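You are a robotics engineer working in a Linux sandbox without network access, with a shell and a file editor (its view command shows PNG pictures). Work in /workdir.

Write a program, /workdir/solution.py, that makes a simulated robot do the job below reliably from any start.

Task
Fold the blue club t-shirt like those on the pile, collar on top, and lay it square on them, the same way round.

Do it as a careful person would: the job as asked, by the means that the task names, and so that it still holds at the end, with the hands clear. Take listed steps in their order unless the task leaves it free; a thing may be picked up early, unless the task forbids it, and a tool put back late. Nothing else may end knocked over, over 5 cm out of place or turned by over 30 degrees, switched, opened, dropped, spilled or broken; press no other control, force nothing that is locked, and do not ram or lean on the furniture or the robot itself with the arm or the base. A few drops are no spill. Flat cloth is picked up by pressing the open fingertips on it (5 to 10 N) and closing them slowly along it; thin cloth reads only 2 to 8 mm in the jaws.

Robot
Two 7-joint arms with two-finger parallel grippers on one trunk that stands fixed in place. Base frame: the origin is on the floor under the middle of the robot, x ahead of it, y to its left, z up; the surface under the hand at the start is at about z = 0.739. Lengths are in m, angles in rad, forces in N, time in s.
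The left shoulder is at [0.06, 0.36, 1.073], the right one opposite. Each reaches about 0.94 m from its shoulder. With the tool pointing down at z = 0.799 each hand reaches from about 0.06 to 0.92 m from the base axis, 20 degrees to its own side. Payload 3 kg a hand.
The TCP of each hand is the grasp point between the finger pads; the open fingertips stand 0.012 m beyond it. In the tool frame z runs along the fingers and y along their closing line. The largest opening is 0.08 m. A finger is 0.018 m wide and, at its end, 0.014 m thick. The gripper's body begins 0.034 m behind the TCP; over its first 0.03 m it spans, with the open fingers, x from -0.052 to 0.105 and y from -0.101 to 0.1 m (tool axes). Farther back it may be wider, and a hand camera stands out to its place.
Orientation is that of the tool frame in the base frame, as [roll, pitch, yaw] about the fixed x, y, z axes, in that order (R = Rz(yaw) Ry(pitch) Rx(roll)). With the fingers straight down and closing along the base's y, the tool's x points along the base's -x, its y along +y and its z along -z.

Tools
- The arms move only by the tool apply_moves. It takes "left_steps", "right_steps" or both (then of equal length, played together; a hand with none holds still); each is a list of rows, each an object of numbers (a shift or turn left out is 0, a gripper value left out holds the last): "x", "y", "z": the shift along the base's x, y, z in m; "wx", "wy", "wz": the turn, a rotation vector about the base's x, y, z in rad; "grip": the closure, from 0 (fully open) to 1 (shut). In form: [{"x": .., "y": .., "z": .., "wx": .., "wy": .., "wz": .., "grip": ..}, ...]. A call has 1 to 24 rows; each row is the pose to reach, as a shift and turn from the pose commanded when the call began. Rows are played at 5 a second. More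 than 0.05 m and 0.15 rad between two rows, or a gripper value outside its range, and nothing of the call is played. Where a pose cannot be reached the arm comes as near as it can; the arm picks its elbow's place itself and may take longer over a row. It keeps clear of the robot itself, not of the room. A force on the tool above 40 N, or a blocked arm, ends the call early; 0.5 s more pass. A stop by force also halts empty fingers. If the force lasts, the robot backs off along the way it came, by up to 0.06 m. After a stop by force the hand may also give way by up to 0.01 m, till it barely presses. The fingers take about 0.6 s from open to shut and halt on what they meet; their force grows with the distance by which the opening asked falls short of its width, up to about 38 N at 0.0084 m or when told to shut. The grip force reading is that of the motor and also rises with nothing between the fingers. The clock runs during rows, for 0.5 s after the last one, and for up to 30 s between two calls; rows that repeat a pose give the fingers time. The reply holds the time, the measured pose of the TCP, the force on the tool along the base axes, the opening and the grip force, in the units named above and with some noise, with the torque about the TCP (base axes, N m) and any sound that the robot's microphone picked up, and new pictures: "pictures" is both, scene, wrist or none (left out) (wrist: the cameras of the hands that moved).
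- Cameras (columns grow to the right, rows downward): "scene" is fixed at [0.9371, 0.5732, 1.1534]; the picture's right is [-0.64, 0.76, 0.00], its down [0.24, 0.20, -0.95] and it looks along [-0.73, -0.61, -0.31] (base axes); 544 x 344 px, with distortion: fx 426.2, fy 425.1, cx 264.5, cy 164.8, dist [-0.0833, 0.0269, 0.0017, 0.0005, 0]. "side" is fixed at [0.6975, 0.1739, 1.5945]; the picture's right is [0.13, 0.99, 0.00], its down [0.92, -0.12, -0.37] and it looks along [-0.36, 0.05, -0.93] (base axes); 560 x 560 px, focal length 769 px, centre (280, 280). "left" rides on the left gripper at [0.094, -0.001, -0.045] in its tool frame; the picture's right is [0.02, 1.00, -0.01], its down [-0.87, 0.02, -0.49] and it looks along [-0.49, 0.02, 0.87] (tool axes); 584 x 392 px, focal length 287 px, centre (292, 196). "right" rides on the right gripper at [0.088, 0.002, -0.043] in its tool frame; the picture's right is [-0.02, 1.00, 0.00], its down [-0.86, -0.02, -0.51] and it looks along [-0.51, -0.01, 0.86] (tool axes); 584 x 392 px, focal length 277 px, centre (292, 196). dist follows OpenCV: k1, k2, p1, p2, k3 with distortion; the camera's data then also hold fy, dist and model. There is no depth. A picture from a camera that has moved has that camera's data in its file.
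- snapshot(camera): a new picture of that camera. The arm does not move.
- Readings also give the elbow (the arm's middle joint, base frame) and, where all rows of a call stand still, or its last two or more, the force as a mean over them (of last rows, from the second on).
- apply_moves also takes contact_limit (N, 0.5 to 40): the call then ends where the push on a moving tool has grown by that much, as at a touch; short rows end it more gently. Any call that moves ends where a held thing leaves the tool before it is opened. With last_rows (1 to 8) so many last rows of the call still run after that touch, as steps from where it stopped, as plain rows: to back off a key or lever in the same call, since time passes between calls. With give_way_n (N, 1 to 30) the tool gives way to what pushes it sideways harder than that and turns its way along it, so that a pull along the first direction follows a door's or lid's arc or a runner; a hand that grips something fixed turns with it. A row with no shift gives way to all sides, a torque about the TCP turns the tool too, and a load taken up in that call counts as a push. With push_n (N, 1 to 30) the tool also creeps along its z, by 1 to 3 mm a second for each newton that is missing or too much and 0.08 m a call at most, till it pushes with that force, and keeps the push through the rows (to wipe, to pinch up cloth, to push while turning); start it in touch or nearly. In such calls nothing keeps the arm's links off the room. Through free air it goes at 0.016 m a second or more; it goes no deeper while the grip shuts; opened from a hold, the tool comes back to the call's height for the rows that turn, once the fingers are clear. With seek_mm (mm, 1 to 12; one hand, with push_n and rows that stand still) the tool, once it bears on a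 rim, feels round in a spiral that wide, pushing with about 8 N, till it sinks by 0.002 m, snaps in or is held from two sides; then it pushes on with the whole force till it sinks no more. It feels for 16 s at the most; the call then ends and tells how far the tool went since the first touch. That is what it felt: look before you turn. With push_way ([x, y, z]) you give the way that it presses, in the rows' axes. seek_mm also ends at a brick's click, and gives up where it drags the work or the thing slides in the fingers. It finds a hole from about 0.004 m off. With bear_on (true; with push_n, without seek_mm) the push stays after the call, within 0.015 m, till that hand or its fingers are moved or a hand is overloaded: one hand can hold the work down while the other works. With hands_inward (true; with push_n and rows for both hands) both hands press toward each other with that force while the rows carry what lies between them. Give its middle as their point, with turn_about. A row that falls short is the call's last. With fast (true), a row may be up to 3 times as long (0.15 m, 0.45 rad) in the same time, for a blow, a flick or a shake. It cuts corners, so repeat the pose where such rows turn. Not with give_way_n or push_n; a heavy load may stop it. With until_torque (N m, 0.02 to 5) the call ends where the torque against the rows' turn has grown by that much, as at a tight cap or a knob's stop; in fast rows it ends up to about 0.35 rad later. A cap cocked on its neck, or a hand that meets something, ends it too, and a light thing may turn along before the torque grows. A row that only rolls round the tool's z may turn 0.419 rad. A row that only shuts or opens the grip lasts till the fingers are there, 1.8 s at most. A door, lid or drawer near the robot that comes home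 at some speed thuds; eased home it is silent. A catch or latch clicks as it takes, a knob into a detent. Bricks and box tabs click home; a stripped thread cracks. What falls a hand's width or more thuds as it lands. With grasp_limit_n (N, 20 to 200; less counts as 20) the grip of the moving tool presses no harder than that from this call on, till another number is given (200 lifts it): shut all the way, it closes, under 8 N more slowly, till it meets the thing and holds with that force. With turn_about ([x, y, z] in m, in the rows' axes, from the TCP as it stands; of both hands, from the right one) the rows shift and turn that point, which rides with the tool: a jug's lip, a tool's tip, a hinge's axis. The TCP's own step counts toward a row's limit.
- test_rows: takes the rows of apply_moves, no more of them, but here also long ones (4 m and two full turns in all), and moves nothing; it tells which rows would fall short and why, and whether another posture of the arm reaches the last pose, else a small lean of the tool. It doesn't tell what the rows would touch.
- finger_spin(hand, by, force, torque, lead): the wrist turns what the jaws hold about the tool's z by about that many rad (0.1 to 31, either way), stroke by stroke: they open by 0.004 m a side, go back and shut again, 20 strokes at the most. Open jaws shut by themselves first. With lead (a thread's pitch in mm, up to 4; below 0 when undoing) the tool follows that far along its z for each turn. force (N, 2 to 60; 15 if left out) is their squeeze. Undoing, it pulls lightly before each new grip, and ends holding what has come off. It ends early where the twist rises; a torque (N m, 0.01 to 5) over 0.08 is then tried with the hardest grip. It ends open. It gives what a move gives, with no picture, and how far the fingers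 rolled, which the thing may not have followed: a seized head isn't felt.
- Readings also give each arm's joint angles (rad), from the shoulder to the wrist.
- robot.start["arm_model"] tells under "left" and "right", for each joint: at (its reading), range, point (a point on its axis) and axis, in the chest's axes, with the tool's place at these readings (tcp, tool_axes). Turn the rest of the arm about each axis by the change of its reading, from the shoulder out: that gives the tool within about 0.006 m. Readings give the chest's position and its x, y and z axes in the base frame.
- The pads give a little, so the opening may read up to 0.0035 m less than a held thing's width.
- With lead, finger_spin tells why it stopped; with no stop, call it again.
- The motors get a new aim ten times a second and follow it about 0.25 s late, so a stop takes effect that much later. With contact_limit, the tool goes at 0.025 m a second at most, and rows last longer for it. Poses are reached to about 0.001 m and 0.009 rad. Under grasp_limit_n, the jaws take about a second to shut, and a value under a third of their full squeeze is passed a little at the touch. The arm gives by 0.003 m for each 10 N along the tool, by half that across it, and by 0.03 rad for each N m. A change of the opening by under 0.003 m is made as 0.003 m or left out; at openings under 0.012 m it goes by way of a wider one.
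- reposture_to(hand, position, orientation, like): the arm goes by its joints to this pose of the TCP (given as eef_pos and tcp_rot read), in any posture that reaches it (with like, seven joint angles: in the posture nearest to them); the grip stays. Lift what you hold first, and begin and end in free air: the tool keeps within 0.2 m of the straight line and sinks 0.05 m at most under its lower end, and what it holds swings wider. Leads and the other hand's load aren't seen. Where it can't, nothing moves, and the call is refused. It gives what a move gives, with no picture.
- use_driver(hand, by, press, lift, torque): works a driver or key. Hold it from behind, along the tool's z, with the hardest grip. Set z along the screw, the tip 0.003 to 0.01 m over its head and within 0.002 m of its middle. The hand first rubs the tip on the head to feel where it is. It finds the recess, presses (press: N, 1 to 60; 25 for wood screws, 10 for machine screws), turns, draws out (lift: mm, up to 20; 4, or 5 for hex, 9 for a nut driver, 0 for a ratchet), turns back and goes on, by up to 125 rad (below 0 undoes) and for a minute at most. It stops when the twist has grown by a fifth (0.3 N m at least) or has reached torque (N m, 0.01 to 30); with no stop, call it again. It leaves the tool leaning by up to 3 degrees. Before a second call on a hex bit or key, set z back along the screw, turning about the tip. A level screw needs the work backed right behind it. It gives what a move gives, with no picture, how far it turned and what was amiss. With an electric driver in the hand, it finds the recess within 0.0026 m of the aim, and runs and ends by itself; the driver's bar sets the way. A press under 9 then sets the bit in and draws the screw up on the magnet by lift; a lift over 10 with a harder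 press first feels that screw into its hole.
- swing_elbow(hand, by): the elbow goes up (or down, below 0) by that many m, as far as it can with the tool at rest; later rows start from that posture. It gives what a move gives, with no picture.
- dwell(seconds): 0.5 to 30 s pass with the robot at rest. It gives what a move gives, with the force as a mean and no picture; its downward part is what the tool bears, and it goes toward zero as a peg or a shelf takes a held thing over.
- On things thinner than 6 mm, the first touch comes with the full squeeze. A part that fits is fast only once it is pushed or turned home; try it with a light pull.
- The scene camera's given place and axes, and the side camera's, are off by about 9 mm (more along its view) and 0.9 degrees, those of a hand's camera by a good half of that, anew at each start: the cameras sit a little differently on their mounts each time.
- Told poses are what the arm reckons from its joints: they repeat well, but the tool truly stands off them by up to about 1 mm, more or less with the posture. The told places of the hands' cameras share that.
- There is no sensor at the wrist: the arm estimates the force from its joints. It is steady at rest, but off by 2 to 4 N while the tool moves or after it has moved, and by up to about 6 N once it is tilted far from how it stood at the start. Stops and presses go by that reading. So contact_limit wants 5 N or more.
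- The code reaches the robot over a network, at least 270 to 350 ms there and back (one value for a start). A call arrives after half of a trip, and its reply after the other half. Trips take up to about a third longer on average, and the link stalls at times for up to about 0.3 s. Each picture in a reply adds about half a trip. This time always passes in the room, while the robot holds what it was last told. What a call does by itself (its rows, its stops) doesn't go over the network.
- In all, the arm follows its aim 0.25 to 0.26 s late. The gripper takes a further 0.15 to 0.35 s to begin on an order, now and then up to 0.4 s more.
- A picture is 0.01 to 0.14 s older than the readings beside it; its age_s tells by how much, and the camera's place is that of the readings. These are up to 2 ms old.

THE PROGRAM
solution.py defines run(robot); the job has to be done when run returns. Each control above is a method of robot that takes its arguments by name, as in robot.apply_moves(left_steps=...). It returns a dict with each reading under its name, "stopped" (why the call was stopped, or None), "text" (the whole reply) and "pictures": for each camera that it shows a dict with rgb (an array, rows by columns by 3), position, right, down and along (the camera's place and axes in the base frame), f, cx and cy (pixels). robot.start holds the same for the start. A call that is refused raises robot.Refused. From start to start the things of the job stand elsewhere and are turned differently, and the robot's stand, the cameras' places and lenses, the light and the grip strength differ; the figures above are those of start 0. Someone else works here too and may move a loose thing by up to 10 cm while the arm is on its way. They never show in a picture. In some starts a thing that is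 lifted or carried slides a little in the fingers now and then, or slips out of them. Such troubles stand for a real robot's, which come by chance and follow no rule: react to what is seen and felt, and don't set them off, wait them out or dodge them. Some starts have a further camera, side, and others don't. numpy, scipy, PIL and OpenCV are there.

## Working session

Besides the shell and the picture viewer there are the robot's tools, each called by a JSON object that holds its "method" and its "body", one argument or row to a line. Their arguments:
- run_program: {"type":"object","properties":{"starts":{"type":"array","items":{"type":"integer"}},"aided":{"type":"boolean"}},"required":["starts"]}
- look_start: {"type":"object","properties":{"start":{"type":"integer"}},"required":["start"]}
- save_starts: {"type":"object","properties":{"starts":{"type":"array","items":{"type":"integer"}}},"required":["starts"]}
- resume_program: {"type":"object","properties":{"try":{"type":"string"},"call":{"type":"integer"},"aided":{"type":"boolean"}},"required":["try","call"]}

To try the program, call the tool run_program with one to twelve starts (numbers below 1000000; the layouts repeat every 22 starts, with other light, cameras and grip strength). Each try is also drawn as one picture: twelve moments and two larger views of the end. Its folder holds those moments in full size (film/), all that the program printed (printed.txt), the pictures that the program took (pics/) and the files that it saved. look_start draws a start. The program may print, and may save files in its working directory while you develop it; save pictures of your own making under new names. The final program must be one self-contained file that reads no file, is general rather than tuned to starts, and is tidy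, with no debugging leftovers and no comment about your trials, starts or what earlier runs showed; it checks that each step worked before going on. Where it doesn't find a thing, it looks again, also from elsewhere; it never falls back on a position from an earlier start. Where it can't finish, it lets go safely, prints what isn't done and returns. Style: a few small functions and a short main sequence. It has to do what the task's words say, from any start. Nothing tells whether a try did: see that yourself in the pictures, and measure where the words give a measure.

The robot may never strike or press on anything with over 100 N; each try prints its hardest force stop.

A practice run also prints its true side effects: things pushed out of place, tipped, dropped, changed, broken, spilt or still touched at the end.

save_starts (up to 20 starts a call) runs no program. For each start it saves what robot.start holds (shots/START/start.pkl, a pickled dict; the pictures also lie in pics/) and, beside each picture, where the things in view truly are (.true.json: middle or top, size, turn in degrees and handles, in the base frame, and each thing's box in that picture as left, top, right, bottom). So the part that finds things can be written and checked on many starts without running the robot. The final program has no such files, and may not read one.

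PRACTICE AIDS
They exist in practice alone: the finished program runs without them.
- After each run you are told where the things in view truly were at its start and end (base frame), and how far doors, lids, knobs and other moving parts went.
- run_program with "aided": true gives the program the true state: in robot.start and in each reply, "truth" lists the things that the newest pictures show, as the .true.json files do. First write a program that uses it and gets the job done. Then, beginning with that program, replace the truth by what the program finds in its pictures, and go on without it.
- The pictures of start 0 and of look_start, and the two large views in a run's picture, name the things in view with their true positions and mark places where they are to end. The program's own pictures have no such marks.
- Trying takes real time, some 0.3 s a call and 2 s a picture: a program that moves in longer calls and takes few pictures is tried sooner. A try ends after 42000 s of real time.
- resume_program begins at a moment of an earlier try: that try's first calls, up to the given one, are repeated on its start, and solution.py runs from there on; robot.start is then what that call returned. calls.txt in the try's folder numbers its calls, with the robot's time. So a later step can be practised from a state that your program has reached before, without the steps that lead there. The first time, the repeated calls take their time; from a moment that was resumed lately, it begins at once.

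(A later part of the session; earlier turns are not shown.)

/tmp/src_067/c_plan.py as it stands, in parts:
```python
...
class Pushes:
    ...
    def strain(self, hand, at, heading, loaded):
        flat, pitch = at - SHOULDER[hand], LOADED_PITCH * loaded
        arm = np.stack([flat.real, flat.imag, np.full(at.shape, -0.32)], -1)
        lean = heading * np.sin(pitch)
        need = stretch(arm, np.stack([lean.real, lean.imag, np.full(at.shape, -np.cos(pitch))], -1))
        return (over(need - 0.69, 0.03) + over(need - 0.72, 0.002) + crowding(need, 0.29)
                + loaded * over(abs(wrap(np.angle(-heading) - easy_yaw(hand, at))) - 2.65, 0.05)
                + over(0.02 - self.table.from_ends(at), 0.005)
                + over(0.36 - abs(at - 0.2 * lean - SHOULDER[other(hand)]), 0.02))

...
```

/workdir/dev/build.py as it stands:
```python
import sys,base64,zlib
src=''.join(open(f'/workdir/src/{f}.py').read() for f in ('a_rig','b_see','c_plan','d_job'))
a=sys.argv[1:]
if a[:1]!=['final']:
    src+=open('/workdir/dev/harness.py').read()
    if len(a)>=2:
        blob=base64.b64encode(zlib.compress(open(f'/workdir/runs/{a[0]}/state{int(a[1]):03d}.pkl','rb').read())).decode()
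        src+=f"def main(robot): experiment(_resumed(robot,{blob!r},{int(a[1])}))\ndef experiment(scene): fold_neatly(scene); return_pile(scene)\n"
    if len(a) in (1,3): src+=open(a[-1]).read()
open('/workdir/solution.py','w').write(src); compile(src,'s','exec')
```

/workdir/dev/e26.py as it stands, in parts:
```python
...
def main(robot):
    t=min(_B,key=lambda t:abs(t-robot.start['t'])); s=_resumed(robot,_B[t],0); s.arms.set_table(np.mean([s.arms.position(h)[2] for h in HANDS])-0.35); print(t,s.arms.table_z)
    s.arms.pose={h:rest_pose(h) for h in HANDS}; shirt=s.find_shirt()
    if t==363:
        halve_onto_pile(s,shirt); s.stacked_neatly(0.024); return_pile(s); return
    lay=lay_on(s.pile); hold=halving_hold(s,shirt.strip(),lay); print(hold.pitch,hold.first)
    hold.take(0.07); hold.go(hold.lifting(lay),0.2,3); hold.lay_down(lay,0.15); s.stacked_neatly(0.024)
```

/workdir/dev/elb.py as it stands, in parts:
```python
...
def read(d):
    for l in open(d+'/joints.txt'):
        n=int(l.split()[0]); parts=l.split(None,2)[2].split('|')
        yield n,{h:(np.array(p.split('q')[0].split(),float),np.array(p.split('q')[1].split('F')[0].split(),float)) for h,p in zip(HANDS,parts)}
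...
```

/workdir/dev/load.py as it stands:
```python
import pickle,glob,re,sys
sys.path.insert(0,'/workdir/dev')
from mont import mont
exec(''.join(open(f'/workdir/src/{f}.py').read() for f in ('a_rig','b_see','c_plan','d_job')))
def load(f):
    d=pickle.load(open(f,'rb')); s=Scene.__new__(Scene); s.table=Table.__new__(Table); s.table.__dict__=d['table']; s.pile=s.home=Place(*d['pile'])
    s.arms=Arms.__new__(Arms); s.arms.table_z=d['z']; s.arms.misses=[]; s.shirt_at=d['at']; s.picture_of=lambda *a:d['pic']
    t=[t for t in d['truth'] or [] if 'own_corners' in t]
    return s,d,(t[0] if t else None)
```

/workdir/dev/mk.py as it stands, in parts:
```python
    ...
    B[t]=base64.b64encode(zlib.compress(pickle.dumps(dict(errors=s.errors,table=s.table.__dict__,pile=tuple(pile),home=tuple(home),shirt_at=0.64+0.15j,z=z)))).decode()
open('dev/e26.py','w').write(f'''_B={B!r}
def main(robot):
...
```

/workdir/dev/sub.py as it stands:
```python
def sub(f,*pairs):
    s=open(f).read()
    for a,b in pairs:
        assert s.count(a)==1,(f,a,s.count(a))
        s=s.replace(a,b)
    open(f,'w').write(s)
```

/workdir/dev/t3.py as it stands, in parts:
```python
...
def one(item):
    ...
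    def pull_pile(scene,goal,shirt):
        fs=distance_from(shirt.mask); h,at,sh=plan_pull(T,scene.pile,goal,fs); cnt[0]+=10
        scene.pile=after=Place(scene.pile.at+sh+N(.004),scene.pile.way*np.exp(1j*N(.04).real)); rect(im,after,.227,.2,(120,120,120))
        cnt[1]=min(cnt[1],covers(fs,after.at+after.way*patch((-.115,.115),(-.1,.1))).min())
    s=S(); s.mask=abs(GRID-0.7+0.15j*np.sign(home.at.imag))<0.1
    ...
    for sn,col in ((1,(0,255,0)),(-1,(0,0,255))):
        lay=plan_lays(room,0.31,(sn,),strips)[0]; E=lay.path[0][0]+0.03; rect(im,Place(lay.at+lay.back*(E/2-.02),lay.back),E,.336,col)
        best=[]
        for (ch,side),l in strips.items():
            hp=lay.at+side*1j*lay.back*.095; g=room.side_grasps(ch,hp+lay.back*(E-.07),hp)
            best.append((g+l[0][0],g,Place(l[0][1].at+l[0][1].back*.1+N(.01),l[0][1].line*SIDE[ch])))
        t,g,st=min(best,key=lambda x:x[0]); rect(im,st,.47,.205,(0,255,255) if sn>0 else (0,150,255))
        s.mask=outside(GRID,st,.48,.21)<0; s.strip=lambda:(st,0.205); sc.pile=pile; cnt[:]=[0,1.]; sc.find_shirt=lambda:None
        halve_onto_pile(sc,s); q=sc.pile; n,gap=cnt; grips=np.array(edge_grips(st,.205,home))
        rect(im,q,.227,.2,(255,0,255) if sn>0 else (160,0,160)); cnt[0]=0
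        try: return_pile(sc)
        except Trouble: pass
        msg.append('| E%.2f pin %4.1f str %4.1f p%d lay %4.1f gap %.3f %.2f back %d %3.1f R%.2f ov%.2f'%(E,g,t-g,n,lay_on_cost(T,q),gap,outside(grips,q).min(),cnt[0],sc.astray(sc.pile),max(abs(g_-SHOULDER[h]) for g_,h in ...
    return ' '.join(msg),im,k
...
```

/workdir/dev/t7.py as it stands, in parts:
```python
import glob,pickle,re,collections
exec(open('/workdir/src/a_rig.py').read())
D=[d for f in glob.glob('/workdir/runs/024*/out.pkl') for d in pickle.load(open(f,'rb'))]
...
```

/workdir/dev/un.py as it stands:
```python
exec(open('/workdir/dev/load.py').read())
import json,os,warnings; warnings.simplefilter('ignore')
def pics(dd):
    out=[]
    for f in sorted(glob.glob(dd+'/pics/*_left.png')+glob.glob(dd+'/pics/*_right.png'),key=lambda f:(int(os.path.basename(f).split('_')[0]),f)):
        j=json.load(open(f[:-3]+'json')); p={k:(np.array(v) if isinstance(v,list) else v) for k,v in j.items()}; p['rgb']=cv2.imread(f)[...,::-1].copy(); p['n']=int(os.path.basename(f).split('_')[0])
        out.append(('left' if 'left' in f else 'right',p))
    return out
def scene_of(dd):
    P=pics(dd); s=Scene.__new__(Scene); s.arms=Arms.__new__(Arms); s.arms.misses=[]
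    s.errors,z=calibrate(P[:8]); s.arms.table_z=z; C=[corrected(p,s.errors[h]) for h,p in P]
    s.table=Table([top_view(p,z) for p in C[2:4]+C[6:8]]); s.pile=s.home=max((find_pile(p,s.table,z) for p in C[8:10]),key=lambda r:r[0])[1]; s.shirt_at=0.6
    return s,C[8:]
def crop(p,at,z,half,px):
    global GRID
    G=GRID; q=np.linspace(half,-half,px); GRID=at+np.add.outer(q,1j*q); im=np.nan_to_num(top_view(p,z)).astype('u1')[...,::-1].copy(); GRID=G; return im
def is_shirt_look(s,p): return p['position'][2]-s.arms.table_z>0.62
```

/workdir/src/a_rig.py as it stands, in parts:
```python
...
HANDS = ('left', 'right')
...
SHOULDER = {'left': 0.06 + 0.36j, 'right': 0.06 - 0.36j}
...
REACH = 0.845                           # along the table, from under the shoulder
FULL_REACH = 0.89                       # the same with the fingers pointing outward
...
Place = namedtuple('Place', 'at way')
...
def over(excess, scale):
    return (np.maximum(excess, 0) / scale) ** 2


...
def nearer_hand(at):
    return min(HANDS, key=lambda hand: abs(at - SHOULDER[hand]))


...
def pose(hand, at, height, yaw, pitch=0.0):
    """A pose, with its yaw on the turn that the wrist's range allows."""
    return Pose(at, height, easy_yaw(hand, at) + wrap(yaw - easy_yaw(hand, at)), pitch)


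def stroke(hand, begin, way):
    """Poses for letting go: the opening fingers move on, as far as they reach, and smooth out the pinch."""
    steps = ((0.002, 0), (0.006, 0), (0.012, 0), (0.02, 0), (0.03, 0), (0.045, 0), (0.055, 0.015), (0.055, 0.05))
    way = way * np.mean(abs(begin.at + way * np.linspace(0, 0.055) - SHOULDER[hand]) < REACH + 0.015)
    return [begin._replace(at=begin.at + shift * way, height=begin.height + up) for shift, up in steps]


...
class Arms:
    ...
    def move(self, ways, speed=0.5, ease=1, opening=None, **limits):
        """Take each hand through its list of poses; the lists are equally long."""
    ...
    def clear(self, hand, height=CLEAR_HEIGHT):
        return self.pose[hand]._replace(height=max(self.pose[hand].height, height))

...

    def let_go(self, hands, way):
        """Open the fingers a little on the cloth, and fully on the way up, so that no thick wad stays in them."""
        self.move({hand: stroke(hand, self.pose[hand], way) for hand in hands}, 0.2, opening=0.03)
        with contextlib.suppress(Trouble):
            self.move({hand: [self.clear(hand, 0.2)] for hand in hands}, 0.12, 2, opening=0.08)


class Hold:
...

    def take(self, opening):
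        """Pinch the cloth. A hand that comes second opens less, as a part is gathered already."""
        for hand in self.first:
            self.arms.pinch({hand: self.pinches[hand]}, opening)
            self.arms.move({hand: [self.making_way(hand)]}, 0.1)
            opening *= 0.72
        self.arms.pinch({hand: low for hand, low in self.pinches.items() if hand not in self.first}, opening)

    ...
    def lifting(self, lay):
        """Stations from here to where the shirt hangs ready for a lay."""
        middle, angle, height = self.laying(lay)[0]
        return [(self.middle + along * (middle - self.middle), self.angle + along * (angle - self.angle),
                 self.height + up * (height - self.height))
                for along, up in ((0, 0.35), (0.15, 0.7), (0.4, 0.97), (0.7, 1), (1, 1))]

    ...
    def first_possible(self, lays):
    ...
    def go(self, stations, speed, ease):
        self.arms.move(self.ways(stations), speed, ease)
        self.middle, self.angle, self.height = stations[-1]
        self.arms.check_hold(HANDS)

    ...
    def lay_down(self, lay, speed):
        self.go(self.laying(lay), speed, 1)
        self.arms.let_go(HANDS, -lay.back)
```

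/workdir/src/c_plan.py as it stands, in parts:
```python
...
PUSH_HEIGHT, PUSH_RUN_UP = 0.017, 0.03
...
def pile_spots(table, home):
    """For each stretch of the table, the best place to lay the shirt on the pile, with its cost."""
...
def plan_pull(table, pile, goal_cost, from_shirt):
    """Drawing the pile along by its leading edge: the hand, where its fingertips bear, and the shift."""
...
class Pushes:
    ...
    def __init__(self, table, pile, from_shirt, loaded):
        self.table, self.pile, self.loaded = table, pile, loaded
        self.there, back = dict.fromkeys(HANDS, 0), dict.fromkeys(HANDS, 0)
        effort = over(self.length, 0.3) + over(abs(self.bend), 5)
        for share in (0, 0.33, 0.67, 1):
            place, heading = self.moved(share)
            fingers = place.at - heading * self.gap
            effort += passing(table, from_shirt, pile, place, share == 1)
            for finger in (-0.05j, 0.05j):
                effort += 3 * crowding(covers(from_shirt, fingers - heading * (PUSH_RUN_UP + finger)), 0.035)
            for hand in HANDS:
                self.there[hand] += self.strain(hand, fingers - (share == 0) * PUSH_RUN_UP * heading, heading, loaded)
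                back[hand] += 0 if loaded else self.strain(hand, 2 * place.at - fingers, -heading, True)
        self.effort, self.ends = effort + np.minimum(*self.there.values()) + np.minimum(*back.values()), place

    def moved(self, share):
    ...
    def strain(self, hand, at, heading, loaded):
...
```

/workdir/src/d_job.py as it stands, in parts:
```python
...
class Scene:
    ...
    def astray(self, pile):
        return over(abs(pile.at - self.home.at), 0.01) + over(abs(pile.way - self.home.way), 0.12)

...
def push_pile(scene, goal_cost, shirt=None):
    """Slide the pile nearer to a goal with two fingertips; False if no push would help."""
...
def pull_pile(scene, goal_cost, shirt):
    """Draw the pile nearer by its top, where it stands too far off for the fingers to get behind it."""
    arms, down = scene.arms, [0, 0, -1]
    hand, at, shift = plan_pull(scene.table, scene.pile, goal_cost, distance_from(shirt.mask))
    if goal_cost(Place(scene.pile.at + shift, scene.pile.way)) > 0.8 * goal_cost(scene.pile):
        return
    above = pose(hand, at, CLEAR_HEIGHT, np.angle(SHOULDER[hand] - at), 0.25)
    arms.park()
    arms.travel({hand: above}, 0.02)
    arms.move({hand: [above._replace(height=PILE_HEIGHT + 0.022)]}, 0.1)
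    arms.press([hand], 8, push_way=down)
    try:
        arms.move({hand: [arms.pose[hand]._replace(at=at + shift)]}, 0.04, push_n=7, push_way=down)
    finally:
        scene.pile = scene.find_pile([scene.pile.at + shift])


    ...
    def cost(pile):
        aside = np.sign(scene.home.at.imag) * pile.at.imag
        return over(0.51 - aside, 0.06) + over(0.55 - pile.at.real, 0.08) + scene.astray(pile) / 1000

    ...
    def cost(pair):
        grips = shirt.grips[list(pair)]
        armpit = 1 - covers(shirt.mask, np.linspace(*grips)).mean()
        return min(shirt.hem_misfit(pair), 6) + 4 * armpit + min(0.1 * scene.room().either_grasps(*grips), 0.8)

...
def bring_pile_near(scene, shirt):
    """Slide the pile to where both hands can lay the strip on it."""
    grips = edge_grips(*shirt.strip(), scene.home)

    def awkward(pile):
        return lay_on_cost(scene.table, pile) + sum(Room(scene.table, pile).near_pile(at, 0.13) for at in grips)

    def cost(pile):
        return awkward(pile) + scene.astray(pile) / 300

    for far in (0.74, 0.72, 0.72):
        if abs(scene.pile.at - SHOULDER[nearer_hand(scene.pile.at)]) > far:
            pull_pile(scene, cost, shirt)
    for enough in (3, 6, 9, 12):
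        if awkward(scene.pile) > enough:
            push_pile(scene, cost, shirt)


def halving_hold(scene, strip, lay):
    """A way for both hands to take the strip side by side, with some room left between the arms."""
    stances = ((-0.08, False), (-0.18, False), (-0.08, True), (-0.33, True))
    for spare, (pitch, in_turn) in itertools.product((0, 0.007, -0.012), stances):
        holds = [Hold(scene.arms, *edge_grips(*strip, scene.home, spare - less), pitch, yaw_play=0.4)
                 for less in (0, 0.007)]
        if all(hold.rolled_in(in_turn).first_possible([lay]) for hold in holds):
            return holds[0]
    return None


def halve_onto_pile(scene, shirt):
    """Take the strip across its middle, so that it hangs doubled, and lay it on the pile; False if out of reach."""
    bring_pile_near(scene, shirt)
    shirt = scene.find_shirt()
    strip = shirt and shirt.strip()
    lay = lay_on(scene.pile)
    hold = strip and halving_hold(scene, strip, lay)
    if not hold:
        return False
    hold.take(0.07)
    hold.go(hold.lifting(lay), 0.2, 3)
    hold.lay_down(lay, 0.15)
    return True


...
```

View /workdir/v/m.png

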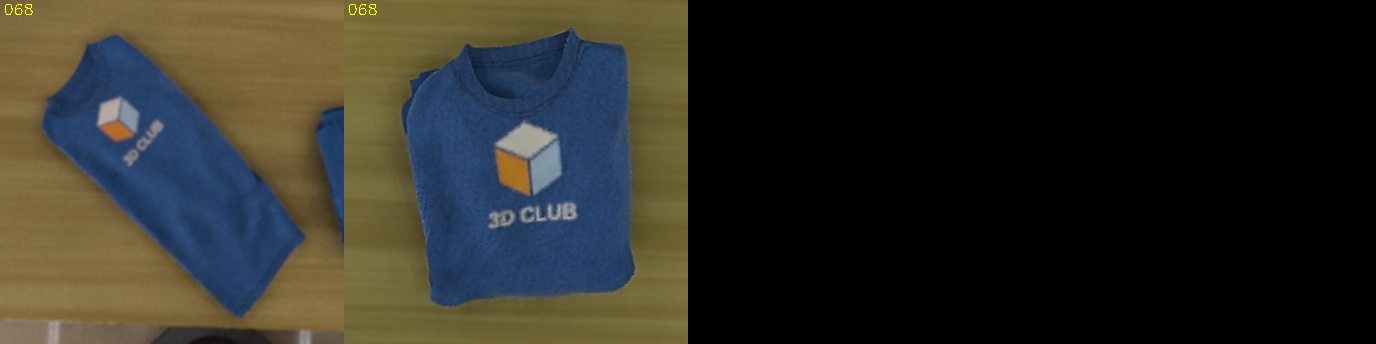

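View /workdir/runs/068_start78/film.png

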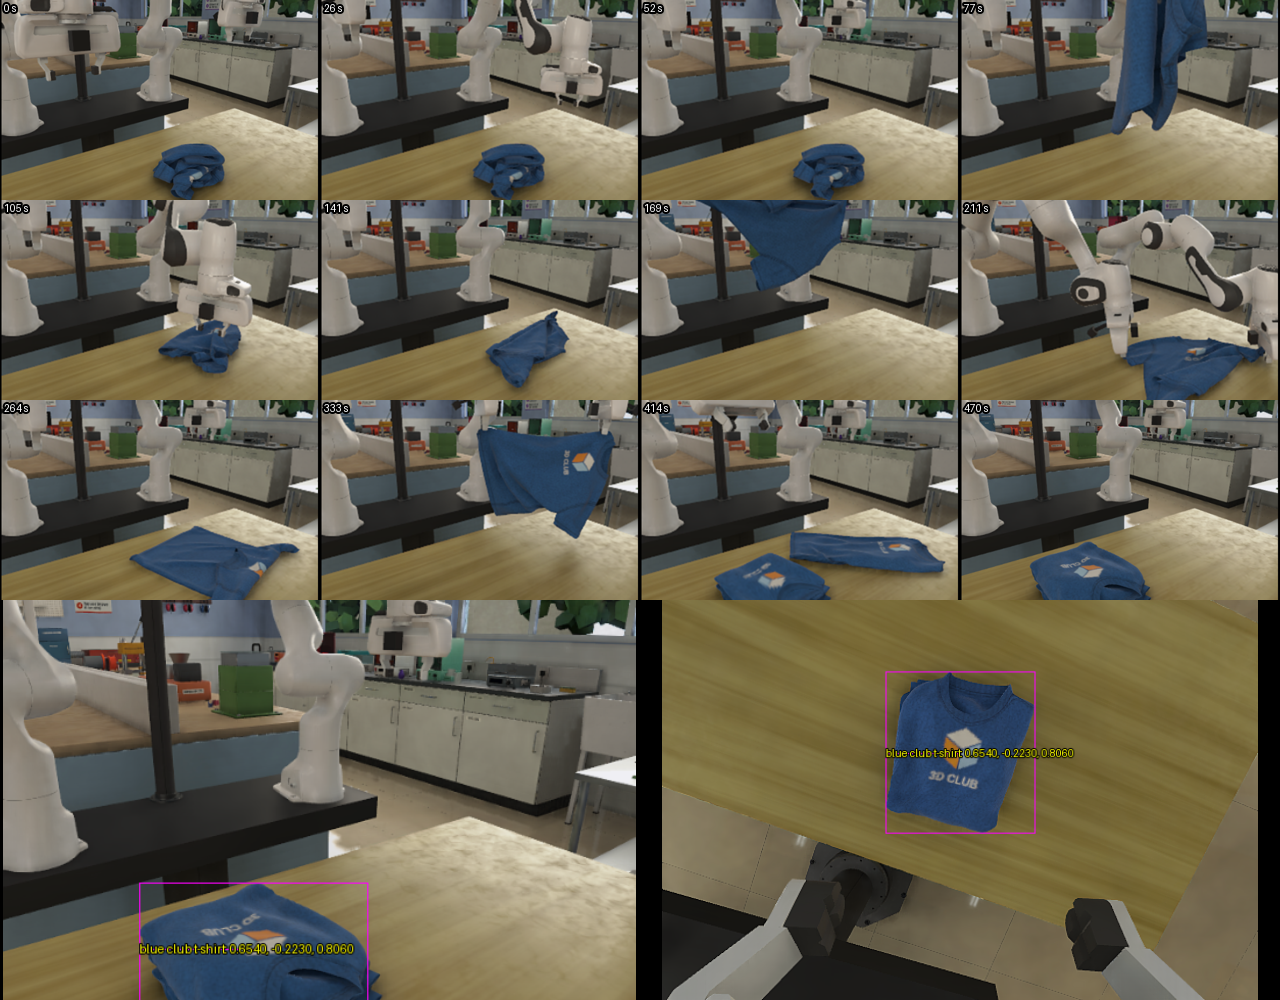

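```bash
cd /workdir; cp /tmp/src_067/a_rig.py src/a_rig.py; python3 - <<'E'
exec(open('dev/sub.py').read())
sub('src/a_rig.py',
("""    def let_go(self, hands, way):
        self.move({hand: stroke(hand, self.pose[hand], way) for hand in hands}, 0.2, opening=0.03)
""","""    def let_go(self, hands, way):
        \"\"\"Open the fingers a little on the cloth, and fully on the way up, so that no thick wad stays in them.\"\"\"
        self.move({hand: stroke(hand, self.pose[hand], way) for hand in hands}, 0.2, opening=0.03)
        with contextlib.suppress(Trouble):
            self.move({hand: [self.clear(hand, 0.2)] for hand in hands}, 0.12, 2, opening=0.08)
"""),
("""    def take(self, opening):
""","""    def aimed(self, lay):
        \"\"\"The lay, allowing for cloth that hangs askew toward the hand whose fingers pinched pointing outward.\"\"\"
        lean = np.clip(self.pinches['right'].pitch - self.pinches['left'].pitch, -0.5, 0.5)
        return lay._replace(back=lay.back + 0.28 * lean * lay.line)

    def take(self, opening):
"""))
sub('src/d_job.py',
("first_possible([lay]) for hold in holds","first_possible([hold.aimed(lay)]) for hold in holds"),
("""    hold.go(hold.lifting(lay), 0.2, 3)
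    hold.lay_down(lay, 0.15)
""","""    hold.go(hold.lifting(hold.aimed(lay)), 0.2, 3)
    hold.lay_down(hold.aimed(lay), 0.15)
"""))
sub('dev/e26.py',("    hold.take(0.07);","    lay=hold.aimed(lay); hold.take(0.07);"))
sub('dev/t3.py',("h,at,sh=plan_pull(T,scene.pile,goal,fs); cnt[0]+=10","h,at,sh=plan_pull(T,scene.pile,goal,fs)\n        if goal(Place(scene.pile.at+sh,scene.pile.way))>0.8*goal(scene.pile): return\n        cnt[0]+=10"))
E
python3 dev/build.py dev/e26.py; (python3 dev/t3.py dev/new.pkl > /tmp/t3_new.txt 2>&1; python3 dev/t3.py > /tmp/t3_old.txt 2>&1) > /dev/null 2>&1 &
```

```text
(no output)
```

{"method": "resume_program", "body": {
  "try": "067_start78",
  "call": 163,
  "aided": true
}}

```text
start 78: the program ran to its end; ended at 477 s after 19 calls; force stops 0; side effects: club pile was pushed out of place; picture: runs/069_start78/film.png
truly, at the start (base frame, m): blue club t-shirt middle [0.692, -0.027, 0.779], its own corners (two of the hem, then the upper outer ends) [[0.631, 0.026, 0.751], [0.669, -0.048, 0.754], [0.642, -0.098, 0.751], [0.682, 0.077, 0.751]], the middle of its top edge [0.769, -0.094, 0.759], 18% lying open; folded club t-shirt middle [0.73, -0.487, 0.781], turned -67.0 degrees; folded club t-shirt middle [0.743, -0.49, 0.76], turned -70.0 degrees
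truly, at the end (base frame, m): blue club t-shirt middle [0.649, -0.219, 0.808], its own corners (two of the hem, then the upper outer ends) [[0.735, -0.181, 0.795], [0.702, -0.197, 0.796], [0.708, -0.178, 0.798], [0.694, -0.211, 0.818]], the middle of its top edge [0.792, -0.2, 0.792], 29% lying open
```

```bash
cd /workdir; d=$(ls -d runs/* | tail -1); echo $d; cut -c1-330 $d/log.txt; cat dev/bad.sh; cut -c1-190 /tmp/t3_new.txt | sed -E 's/E0.[0-9]+ pin +[0-9.]+ str +[0-9.]+//g; s/R0.[0-9]+ ov-?[0-9.]+//g'; wc -l /tmp/t3_old.txt
```

```text
runs/069_start78
  0     0s    2w 424 0.749
  2   428s    5w SHIRT (0.670,0.143) area 0.091 up True hem 23.187 long 0.507 open None strip [P[(0.666,0.137) 46] 0.203] 0.520
  4   432s    7w   lay Lay[(0.580,-0.220) line 10 back 16 [0.233 0.302]] span 0.149
  5   432s    8w   lay Lay[(0.580,-0.220) line 10 back 15 [0.233 0.302]] span 0.135
  5   432s    8w -0.520 []
 10   453s  282w   pinch {l:[(0.611,0.190) 0.025 -0.771 -0.090] r:[(0.713,0.090) 0.025 2.471 0.300]} {l:[4.100 36.100] r:[7.400 29.800]} [0.015 0.020]
 19   475s  512w STACK False -0.132 0.133 -0.110 0.104 W [0.200 0.203 0.213 0.210] fill 0.889 [P[(0.007,-0.010) 1]] [0.089]
 19   475s  512w END
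awk '{bad=0; for(i=1;i<=NF;i++){ if($i=="lay"&&$(i+1)>16)bad=1; if($i=="str"&&$(i+1)>45)bad=1; if($i=="pin"&&$(i+1)>25)bad=1; if($i=="back"&&($(i+1)>5||$(i+2)>12))bad=1; if($i=="gap"&&$(i+1)<0)bad=1}; if(bad)print}' /tmp/t3.txt
1009 r0 near 0.35 |  p2 lay 12.8 gap 0.037 0.17 back 2 0.5  |  p4 lay 663.2 gap 0.030 0.28 back 3 0.8 
1010 r0 near 0.35 |  p2 lay  2.4 gap 0.037 0.25 back 2 0.6  |  p2 lay  4.7 gap 0.044 0.27 back 3 2.7 
1011 r0 near 0.33 |  p1 lay  3.1 gap 0.051 0.22 back 1 1.3  |  p1 lay  2.9 gap 0.044 0.19 back 1 0.6 
1016 r1 near 0.39 |  p2 lay  4.6 gap 0.042 0.24 back 2 0.1  |  p2 lay  3.8 gap 0.044 0.25 back 2 2.3 
1020 r1 near 0.33 |  p1 lay  1.9 gap 0.045 0.23 back 2 0.1  |  p1 lay  1.5 gap 0.048 0.21 back 1 3.7 
1022 r0 near 0.44 |  p10 lay  9.5 gap 0.065 0.12 back 2 1.8  |  p10 lay  8.6 gap 0.065 0.12 back 2 3.0 
1023 r1 near 0.37 |  p2 lay  1.5 gap 0.044 0.22 back 2 2.5  |  p2 lay  1.7 gap 0.032 0.20 back 3 3.1 
1027 r1 near 0.38 |  p1 lay  4.0 gap 0.049 0.20 back 2 1.3  |  p1 lay  4.2 gap 0.040 0.18 back 2 2.7 
1036 r1 near 0.32 |  p2 lay  8.3 gap 0.050 0.18 back 2 0.7  |  p1 lay  3.5 gap 0.057 0.18 back 2 1.3 
1042 r0 near 0.54 |  p12 lay  4.5 gap 0.027 0.23 back 3 5.0  |  p11 lay  8.4 gap 0.020 0.27 back 2 6.6 
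1046 r0 near 0.30 |  p4 lay 12.9 gap 0.042 0.12 back 2 0.5  |  p2 lay 11.7 gap 0.030 0.15 back 2 5.5 
1053 r0 near 0.47 |  p12 lay  1.3 gap 0.047 0.12 back 2 8.5  |  p12 lay  2.3 gap 0.046 0.13 back 2 3.4 
1055 r0 near 0.28 |  p2 lay  4.9 gap 0.045 0.18 back 1 0.8  |  p2 lay  2.9 gap 0.028 0.15 back 1 1.2 
56 r0 near 0.40 |  p20 lay 360.2 gap 0.071 0.10 back 2 153.2  |  p20 lay 256.9 gap 0.078 0.11 back 2 108.9 
73 r0 near 0.41 |  p20 lay 220.3 gap 0.076 0.11 back 2 6.2  |  p20 lay 281.3 gap 0.075 0.10 back 3 6.7 
 5 r0 near 0.34 |  p10 lay  1.8 gap 0.028 0.21 back 2 1.5  |  p11 lay  2.0 gap 0.030 0.19 back 2 1.4 
34 r0 near 0.50 |  p10 lay  9.5 gap 0.015 0.20 back 2 3.8  |  p12 lay  5.4 gap 0.013 0.18 back 2 2.7 
45 /tmp/t3_old.txt
```

```bash
cd /workdir; cp /tmp/t3_old.txt /tmp/t3.txt; sh dev/bad.sh | cut -c1-190; sed -e "s|halve_onto_pile(sc,s); q=sc.pile;|halve_onto_pile(sc,s); q=sc.pile; print(k,np.round(q.at,2),round(np.degrees(np.angle(q.way))));|" dev/t3.py > /tmp/t3v.py; python3 /tmp/t3v.py dev/new.pkl 73 1009 | cut -c1-190
```

```text
1009 (0.57-0.36j) 12
1009 (0.58-0.35j) 8
73 (0.76-0.12j) 56
73 (0.74-0.11j) 57
1009 r0 near 0.35 | E0.47 pin  4.1 str 20.2 p2 lay 14.8 gap 0.034 0.15 back 1 2.2 R0.69 ov-0.01 | E0.47 pin  3.2 str 20.2 p2 lay 20.0 gap 0.032 0.15 back 2 1.0 R0.69 ov-0.01
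73 r0 near 0.41 | E0.31 pin  2.0 str 12.9 p20 lay 134.6 gap 0.078 0.11 back 2 5.0 R0.78 ov-0.03 | E0.47 pin  4.2 str 15.0 p20 lay 131.4 gap 0.081 0.11 back 1 4.5 R0.78 ov-0.03
```

View /workdir/v/m.png

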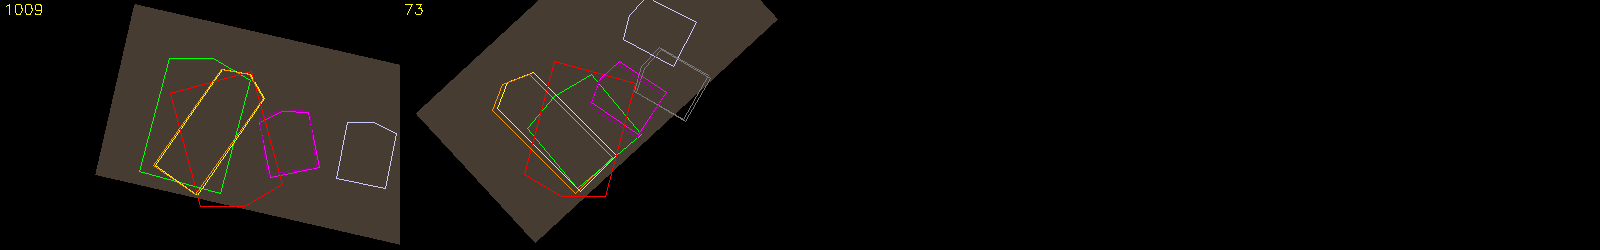

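```bash
cd /workdir; python3 - <<'E'
exec(open('dev/sub.py').read())
sub('src/d_job.py',
("""    for far in (0.74, 0.72, 0.72):
        if abs(scene.pile.at - SHOULDER[nearer_hand(scene.pile.at)]) > far:
            pull_pile(scene, cost, shirt)
    for enough in (3, 6, 9, 12):
""","""    def radius(pile):
        return np.minimum(*(abs(pile.at - shoulder) for shoulder in SHOULDER.values()))

    def pulled_cost(pile):
        \"\"\"A pull cannot turn the pile: it takes it all the way, or else just far enough for pushing.\"\"\"
        return np.minimum(cost(pile), 10 + over(radius(pile) - 0.7, 0.01) + scene.astray(pile) / 40)

    for _ in range(3):
        if radius(scene.pile) > 0.735:
            pull_pile(scene, pulled_cost, shirt)
    for enough in (3, 6, 9, 12, 25, 50):
"""),("> 0.8 * goal_cost(scene.pile)","> 0.9 * goal_cost(scene.pile)"))
sub('dev/t3.py',(">0.8*goal",">0.9*goal"))
E
sed -e "s|halve_onto_pile(sc,s); q=sc.pile;|halve_onto_pile(sc,s); q=sc.pile; print(k,np.round(q.at,2),round(np.degrees(np.angle(q.way))));|" dev/t3.py > /tmp/t3v.py; python3 /tmp/t3v.py dev/new.pkl 73 1053 | cut -c1-190; python3 dev/t3.py dev/new.pkl 73 1053 1042 34 5 1022 1009 1016| cut -c1-190
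```

```text
1053 (0.73-0.09j) 34
1053 (0.74-0.09j) 33
73 (0.76-0.21j) 61
73 (0.76-0.23j) 66
1053 r0 near 0.47 | E0.31 pin  3.5 str 12.1 p10 lay  7.2 gap 0.088 0.12 back 3 10.2 R0.77 ov0.02 | E0.31 pin  2.8 str 12.1 p10 lay  7.3 gap 0.093 0.13 back 2 0.4 R0.78 ov0.01
73 r0 near 0.41 | E0.31 pin  2.0 str 12.9 p20 lay 315.1 gap 0.161 0.21 back 2 1.7 R0.77 ov-0.02 | E0.47 pin  4.2 str 15.0 p20 lay 523.9 gap 0.143 0.20 back 3 4.6 R0.77 ov-0.01
1009 r0 near 0.35 | E0.47 pin  4.1 str 20.2 p2 lay 17.8 gap 0.038 0.15 back 2 0.2 R0.69 ov-0.01 | E0.47 pin  3.2 str 20.2 p2 lay 12.7 gap 0.033 0.16 back 2 4.3 R0.68 ov-0.00
1016 r1 near 0.39 | E0.47 pin  5.4 str 12.3 p2 lay  3.7 gap 0.036 0.23 back 2 3.3 R0.79 ov-0.01 | E0.47 pin  4.3 str 11.1 p4 lay  4.1 gap 0.031 0.23 back 2 2.3 R0.76 ov0.01
1022 r0 near 0.44 | E0.31 pin  3.0 str 17.9 p11 lay  1.7 gap 0.042 0.20 back 2 0.3 R0.80 ov0.01 | E0.37 pin  2.2 str 17.9 p11 lay  5.6 gap 0.048 0.22 back 2 3.4 R0.79 ov0.02
1042 r0 near 0.54 | E0.31 pin 15.8 str 51.0 p12 lay  7.2 gap 0.037 0.22 back 3 1.8 R0.83 ov0.07 | E0.31 pin  3.3 str 49.5 p12 lay  3.6 gap 0.020 0.19 back 2 1.2 R0.83 ov0.07
1053 r0 near 0.47 | E0.31 pin  3.5 str 12.1 p12 lay  3.1 gap 0.040 0.13 back 2 1.2 R0.79 ov0.01 | E0.31 pin  2.8 str 12.1 p12 lay  2.9 gap 0.045 0.13 back 2 7.6 R0.79 ov0.00
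73 r0 near 0.41 | E0.31 pin  2.0 str 12.9 p20 lay 380.3 gap 0.161 0.21 back 5 4.2 R0.76 ov-0.00 | E0.47 pin  4.2 str 15.0 p20 lay 309.3 gap 0.158 0.20 back 3 7.8 R0.74 ov0.01
 5 r0 near 0.34 | E0.47 pin  2.7 str 11.0 p14 lay  4.6 gap 0.038 0.11 back 2 2.7 R0.75 ov-0.02 | E0.47 pin  4.9 str  9.1 p11 lay  4.6 gap 0.055 0.13 back 2 1.9 R0.74 ov-0.01
34 r0 near 0.50 | E0.37 pin 16.4 str 28.4 p12 lay 26.5 gap 0.024 0.20 back 3 3.6 R0.81 ov0.02 | E0.31 pin  4.7 str 28.4 p11 lay 13.7 gap 0.021 0.17 back 3 1.3 R0.80 ov0.03
```

```bash
cd /workdir; cp /tmp/src_067/c_plan.py src/c_plan.py; python3 - <<'E'
exec(open('dev/sub.py').read())
sub('src/c_plan.py',
("over(need - 0.72, 0.002) + crowding","over(need - 0.72, 0.002 if loaded else 0.0005) + crowding"),
("""            for hand in HANDS:
                self.there[hand] += self.strain(hand, fingers, heading, loaded)
""","""            run_up = 0 if loaded or share else PUSH_RUN_UP
            for hand in HANDS:
                self.there[hand] += self.strain(hand, fingers - run_up * heading, heading, loaded)
"""))
s=open('src/d_job.py').read(); a=s.index("    def pulled_cost(pile):"); b=s.index("def halving_hold")
s=s[:a]+'''    def askew(pile):
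        return over(abs(pile.way - easiest.way), 0.05) + over(radius(pile) - REACH, 0.01)

    _, easiest = min(pile_spots(scene.table, scene.home), key=lambda spot: spot[0])
    for enough in (3, 6, 9, 12, 25, 50):
        if awkward(scene.pile) > enough and radius(scene.pile) > 0.735:
            pull_pile(scene, cost, shirt)
        if awkward(scene.pile) > enough and not push_pile(scene, cost, shirt) and awkward(scene.pile) > 50:
            push_pile(scene, askew, shirt)


'''+s[b:]
open('src/d_job.py','w').write(s)
E
python3 dev/t3.py dev/new.pkl 73 1053 1042 34 5 1022 | cut -c1-190; python3 dev/t3.py dev/new.pkl 73 34| cut -c1-190
```

```text
1022 r0 near 0.44 | E0.31 pin  3.0 str 17.9 p10 lay  8.6 gap 0.074 0.13 back 2 2.9 R0.79 ov0.03 | E0.37 pin  2.2 str 17.9 p10 lay  7.1 gap 0.050 0.12 back 2 5.8 R0.77 ov0.03
1042 r0 near 0.54 | E0.31 pin 15.8 str 51.0 p13 lay  3.4 gap 0.016 0.21 back 3 1.2 R0.82 ov0.08 | E0.31 pin  3.3 str 49.5 p12 lay  4.7 gap 0.027 0.23 back 3 0.8 R0.82 ov0.08
1053 r0 near 0.47 | E0.31 pin  3.5 str 12.1 p10 lay  6.7 gap 0.088 0.13 back 2 4.7 R0.79 ov-0.00 | E0.31 pin  2.8 str 12.1 p10 lay  5.9 gap 0.084 0.13 back 2 0.4 R0.78 ov0.01
73 r0 near 0.41 | E0.31 pin  2.0 str 12.9 p20 lay 328.7 gap 0.081 0.11 back 2 19.1 R0.76 ov-0.00 | E0.47 pin  4.2 str 15.0 p20 lay 261.3 gap 0.066 0.10 back 2 6.4 R0.80 ov-0.05
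 5 r0 near 0.34 | E0.47 pin  2.7 str 11.0 p11 lay  1.4 gap 0.034 0.23 back 2 1.0 R0.76 ov-0.03 | E0.47 pin  4.9 str  9.1 p12 lay  7.2 gap 0.034 0.21 back 2 0.5 R0.75 ov-0.01
34 r0 near 0.50 | E0.37 pin 16.4 str 28.4 p11 lay  6.9 gap 0.034 0.25 back 2 5.6 R0.82 ov0.02 | E0.31 pin  4.7 str 28.4 p11 lay  6.1 gap 0.040 0.25 back 2 3.0 R0.81 ov0.03
73 r0 near 0.41 | E0.31 pin  2.0 str 12.9 p20 lay 155.1 gap 0.079 0.11 back 1 6.6 R0.75 ov-0.00 | E0.47 pin  4.2 str 15.0 p20 lay 160.6 gap 0.085 0.11 back 2 1.6 R0.78 ov-0.02
34 r0 near 0.50 | E0.37 pin 16.4 str 28.4 p12 lay  6.8 gap 0.023 0.22 back 2 2.0 R0.79 ov0.04 | E0.31 pin  4.7 str 28.4 p11 lay  7.5 gap 0.036 0.25 back 2 5.9 R0.79 ov0.04
```

```bash
cd /workdir; python3 - <<'E'
exec(open('dev/sub.py').read())
sub('src/c_plan.py',
("""        self.effort, self.ends = effort + np.minimum(*self.there.values()) + np.minimum(*back.values()), place
""","""        self.effort = effort + np.minimum(*self.there.values()) + np.clip(np.minimum(*back.values()), 0, 150)
        self.ends = place
"""))
sub('src/d_job.py',("easiest.way), 0.05) + over(radius(pile) - REACH, 0.01)","easiest.way), 0.025) + over(radius(pile) - FULL_REACH, 0.005)"))
E
python3 dev/t3.py dev/new.pkl 73 1053 | cut -c1-190; python3 dev/t3.py dev/new.pkl 73 34| cut -c1-190
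```

```text
1053 r0 near 0.47 | E0.31 pin  3.5 str 12.1 p10 lay  5.9 gap 0.082 0.12 back 2 0.9 R0.76 ov0.03 | E0.31 pin  2.8 str 12.1 p11 lay  3.6 gap 0.053 0.12 back 2 9.3 R0.79 ov-0.00
73 r0 near 0.41 | E0.31 pin  2.0 str 12.9 p32 lay  8.2 gap 0.072 0.15 back 2 9.6 R0.75 ov0.01 | E0.47 pin  4.2 str 15.0 p22 lay 15.1 gap 0.025 0.07 back 1 5.7 R0.76 ov-0.00
73 r0 near 0.41 | E0.31 pin  2.0 str 12.9 p32 lay  4.6 gap 0.050 0.13 back 2 10.1 R0.75 ov-0.00 | E0.47 pin  4.2 str 15.0 p32 lay  7.0 gap 0.044 0.11 back 2 4.5 R0.76 ov-0.01
34 r0 near 0.50 | E0.37 pin 16.4 str 28.4 p11 lay  9.1 gap 0.011 0.21 back 2 1.9 R0.80 ov0.03 | E0.31 pin  4.7 str 28.4 p11 lay  5.4 gap 0.023 0.21 back 2 1.1 R0.80 ov0.03
```

```bash
cd /workdir; python3 dev/build.py final; cp solution.py /tmp/final_c.py; awk 'length>120' solution.py; diff /tmp/final_b.py solution.py; (python3 dev/t3.py dev/new.pkl; python3 dev/t3.py) > /tmp/t3.txt 2>&1; wc -l /tmp/t3.txt; sh dev/bad.sh | cut -c1-190
```

```text
329a330
>         """Open the fingers a little on the cloth, and fully on the way up, so that no thick wad stays in them."""
330a332,333
>         with contextlib.suppress(Trouble):
>             self.move({hand: [self.clear(hand, 0.2)] for hand in hands}, 0.12, 2, opening=0.08)
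348a352,356
>     def aimed(self, lay):
>         """The lay, allowing for cloth that hangs askew toward the hand whose fingers pinched pointing outward."""
>         lean = np.clip(self.pinches['right'].pitch - self.pinches['left'].pitch, -0.5, 0.5)
>         return lay._replace(back=lay.back + 0.28 * lean * lay.line)
> 
913a922
>             run_up = 0 if loaded or share else PUSH_RUN_UP
915c924
<                 self.there[hand] += self.strain(hand, fingers, heading, loaded)
---
>                 self.there[hand] += self.strain(hand, fingers - run_up * heading, heading, loaded)
917c926,927
<         self.effort, self.ends = effort + np.minimum(*self.there.values()) + np.minimum(*back.values()), place
---
>         self.effort = effort + np.minimum(*self.there.values()) + np.clip(np.minimum(*back.values()), 0, 150)
>         self.ends = place
930c940
<         return (over(need - 0.69, 0.03) + over(need - 0.72, 0.002) + crowding(need, 0.29)
---
>         return (over(need - 0.69, 0.03) + over(need - 0.72, 0.002 if loaded else 0.0005) + crowding(need, 0.29)
1103a1114,1115
>     if goal_cost(Place(scene.pile.at + shift, scene.pile.way)) > 0.9 * goal_cost(scene.pile):
>         return
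1241,1242c1253,1261
<     for _ in range(3):
<         if abs(scene.pile.at - SHOULDER[nearer_hand(scene.pile.at)]) > 0.78:
---
>     def radius(pile):
>         return np.minimum(*(abs(pile.at - shoulder) for shoulder in SHOULDER.values()))
> 
>     def askew(pile):
>         return over(abs(pile.way - easiest.way), 0.025) + over(radius(pile) - FULL_REACH, 0.005)
> 
>     _, easiest = min(pile_spots(scene.table, scene.home), key=lambda spot: spot[0])
>     for enough in (3, 6, 9, 12, 25, 50):
>         if awkward(scene.pile) > enough and radius(scene.pile) > 0.735:
1244,1246c1263,1264
<     for enough in (3, 6, 9, 12):
<         if awkward(scene.pile) > enough:
<             push_pile(scene, cost, shirt)
---
>         if awkward(scene.pile) > enough and not push_pile(scene, cost, shirt) and awkward(scene.pile) > 50:
>             push_pile(scene, askew, shirt)
1255c1273
<         if all(hold.rolled_in(in_turn).first_possible([lay]) for hold in holds):
---
>         if all(hold.rolled_in(in_turn).first_possible([hold.aimed(lay)]) for hold in holds):
1270,1271c1288,1289
<     hold.go(hold.lifting(lay), 0.2, 3)
<     hold.lay_down(lay, 0.15)
---
>     hold.go(hold.lifting(hold.aimed(lay)), 0.2, 3)
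>     hold.lay_down(hold.aimed(lay), 0.15)
62 /tmp/t3.txt
1009 r0 near 0.35 | E0.47 pin  4.1 str 20.2 p4 lay 17.6 gap 0.029 0.14 back 1 0.4 R0.70 ov-0.03 | E0.47 pin  3.2 str 20.2 p3 lay 15.0 gap 0.028 0.16 back 2 0.2 R0.68 ov0.00
1042 r0 near 0.54 | E0.31 pin 15.8 str 51.0 p13 lay  3.7 gap 0.019 0.23 back 3 1.9 R0.83 ov0.07 | E0.31 pin  3.3 str 49.5 p12 lay  2.7 gap 0.012 0.20 back 3 3.2 R0.81 ov0.09
56 r0 near 0.40 | E0.31 pin  1.2 str 17.7 p22 lay 13.7 gap 0.034 0.08 back 1 76.7 R0.75 ov-0.00 | E0.47 pin  2.0 str 17.7 p32 lay  8.5 gap 0.075 0.14 back 1 91.0 R0.76 ov-0.01
73 r0 near 0.41 | E0.31 pin  2.0 str 12.9 p21 lay 19.5 gap 0.069 0.11 back 1 8.4 R0.77 ov-0.02 | E0.47 pin  4.2 str 15.0 p32 lay  8.8 gap 0.057 0.12 back 2 3.4 R0.77 ov-0.02
```

{"method": "run_program", "body": {
  "starts": [56],
  "aided": false
}}

```text
start 56: the program ran to its end; ended at 48 s after 22 calls; force stops 0; side effects: none; picture: runs/070_start56/film.png
truly, at the start (base frame, m): blue club t-shirt middle [0.775, 0.036, 0.774], its own corners (two of the hem, then the upper outer ends) [[0.695, 0.031, 0.745], [0.774, 0.005, 0.748], [0.791, -0.05, 0.745], [0.695, 0.103, 0.745]], the middle of its top edge [0.877, 0.043, 0.753], 18% lying open
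truly, at the end (base frame, m): blue club t-shirt middle [0.775, 0.036, 0.774], its own corners (two of the hem, then the upper outer ends) [[0.695, 0.031, 0.745], [0.774, 0.005, 0.748], [0.791, -0.05, 0.745], [0.695, 0.103, 0.745]], the middle of its top edge [0.877, 0.043, 0.753], 18% lying open
The shirt is not folded neatly onto the pile: the pile is out of reach
```

{"method": "run_program", "body": {
  "starts": [73,84,85,86,87,88,89,90,91,92,93],
  "aided": false
}}

```text
start 73: the simulator could not run this start; take another

start 84: the simulator could not run this start; take another

start 85: the simulator could not run this start; take another

start 86: the simulator could not run this start; take another

start 87: the simulator could not run this start; take another

start 88: the program ran to its end; ended at 640 s after 233 calls; force stops 0; side effects: none; picture: runs/071_start88/film.png
truly, at the start (base frame, m): blue club t-shirt middle [0.632, 0.034, 0.776], its own corners (two of the hem, then the upper outer ends) [[0.557, 0.005, 0.748], [0.64, 0.004, 0.751], [0.672, -0.042, 0.747], [0.535, 0.074, 0.747]], the middle of its top edge [0.727, 0.072, 0.755], 18% lying open; folded club t-shirt middle [0.759, -0.252, 0.777], turned -92.0 degrees; folded club t-shirt middle [0.77, -0.264, 0.756], turned -94.0 degrees
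truly, at the end (base frame, m): blue club t-shirt middle [0.753, -0.254, 0.802], its own corners (two of the hem, then the upper outer ends) [[0.852, -0.202, 0.809], [0.846, -0.301, 0.799], [0.807, -0.292, 0.799], [0.794, -0.277, 0.799]], the middle of its top edge [0.875, -0.261, 0.786], 29% lying open

start 89: the program ran to its end; ended at 635 s after 236 calls; force stops 0; side effects: none; picture: runs/071_start89/film.png
truly, at the start (base frame, m): blue club t-shirt middle [0.552, -0.111, 0.763], its own corners (two of the hem, then the upper outer ends) [[0.493, -0.056, 0.735], [0.528, -0.131, 0.738], [0.501, -0.181, 0.734], [0.545, -0.006, 0.734]], the middle of its top edge [0.627, -0.179, 0.742], 18% lying open; folded club t-shirt middle [0.468, -0.538, 0.764], turned -86.0 degrees; folded club t-shirt middle [0.482, -0.539, 0.743], turned -88.0 degrees
truly, at the end (base frame, m): blue club t-shirt middle [0.439, -0.558, 0.79], its own corners (two of the hem, then the upper outer ends) [[0.541, -0.531, 0.78], [0.526, -0.57, 0.787], [0.492, -0.54, 0.791], [0.482, -0.591, 0.808]], the middle of its top edge [0.57, -0.571, 0.775], 28% lying open; folded club t-shirt middle [0.448, -0.541, 0.764], turned -91.0 degrees; folded club t-shirt middle [0.464, -0.539, 0.743], turned -92.0 degrees

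start 90: the program ran to its end; ended at 530 s after 203 calls; force stops 0; side effects: none; picture: runs/071_start90/film.png
truly, at the start (base frame, m): blue club t-shirt middle [0.585, -0.031, 0.761], its own corners (two of the hem, then the upper outer ends) [[0.505, -0.024, 0.733], [0.579, -0.061, 0.735], [0.587, -0.117, 0.732], [0.516, 0.048, 0.732]], the middle of its top edge [0.687, -0.039, 0.74], 17% lying open; folded club t-shirt middle [0.633, -0.423, 0.762], turned -102.0 degrees; folded club t-shirt middle [0.641, -0.431, 0.741], turned -105.0 degrees
truly, at the end (base frame, m): blue club t-shirt middle [0.621, -0.406, 0.79], its own corners (two of the hem, then the upper outer ends) [[0.711, -0.426, 0.785], [0.707, -0.447, 0.782], [0.693, -0.404, 0.793], [0.663, -0.431, 0.783]], the middle of its top edge [0.753, -0.422, 0.772], 28% lying open; folded club t-shirt middle [0.628, -0.42, 0.762], turned -102.0 degrees; folded club t-shirt middle [0.637, -0.426, 0.741], turned -106.0 degrees

start 91: the simulator could not run this start; take another

start 92: the simulator could not run this start; take another

start 93: the simulator could not run this start; take another
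```

```bash
cd /workdir; cmp solution.py /tmp/final_c.py && echo same; N=$(ls runs | tail -1 | cut -c1-3); python3 dev/fin.py 6 runs/${N}_*
```

```text
same
071_start73 near 0.42 home (1.028 -0.240) 62 steps 10 stacks 0
071_start84 near 0.27 home (0.502 -0.352) 6 steps 16 stacks 1
   @12 x -0.126 0.133 y -0.110 0.110 box 0.819 logo 0.010 -0.008 -10
071_start85 near 0.51 home (0.734 -0.458) -12 steps 11 stacks 0
071_start86 near 0.36 home (0.427 -0.464) -29 steps 10 stacks 1
   @10 x -0.118 0.126 y -0.098 0.105 box 0.869 logo 0.032 0.007 -6
071_start87 near 0.34 home (0.690 0.499) -159 steps 11 stacks 0
071_start88 near 0.36 home (0.757 -0.249) -10 steps 10 stacks 1
   @10 x -0.120 0.116 y -0.106 0.108 box 0.853 logo 0.016 -0.001 -9
071_start89 near 0.28 home (0.465 -0.539) 3 steps 8 stacks 1
   @8 x -0.124 0.124 y -0.116 0.097 box 0.898 logo 0.013 -0.005 -1
071_start90 near 0.33 home (0.630 -0.420) -20 steps 9 stacks 1
   @9 x -0.121 0.123 y -0.103 0.109 box 0.818 logo 0.008 0.006 14
071_start91 near 0.38 home (0.561 -0.420) 4 steps 14 stacks 0
071_start92 near 0.52 home (0.666 -0.350) 0 steps 12 stacks 0
071_start93 near 0.26 home (0.449 -0.347) 0 steps 11 stacks 1
   @11 x -0.114 0.128 y -0.101 0.115 box 0.870 logo 0.031 0.009 6
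```

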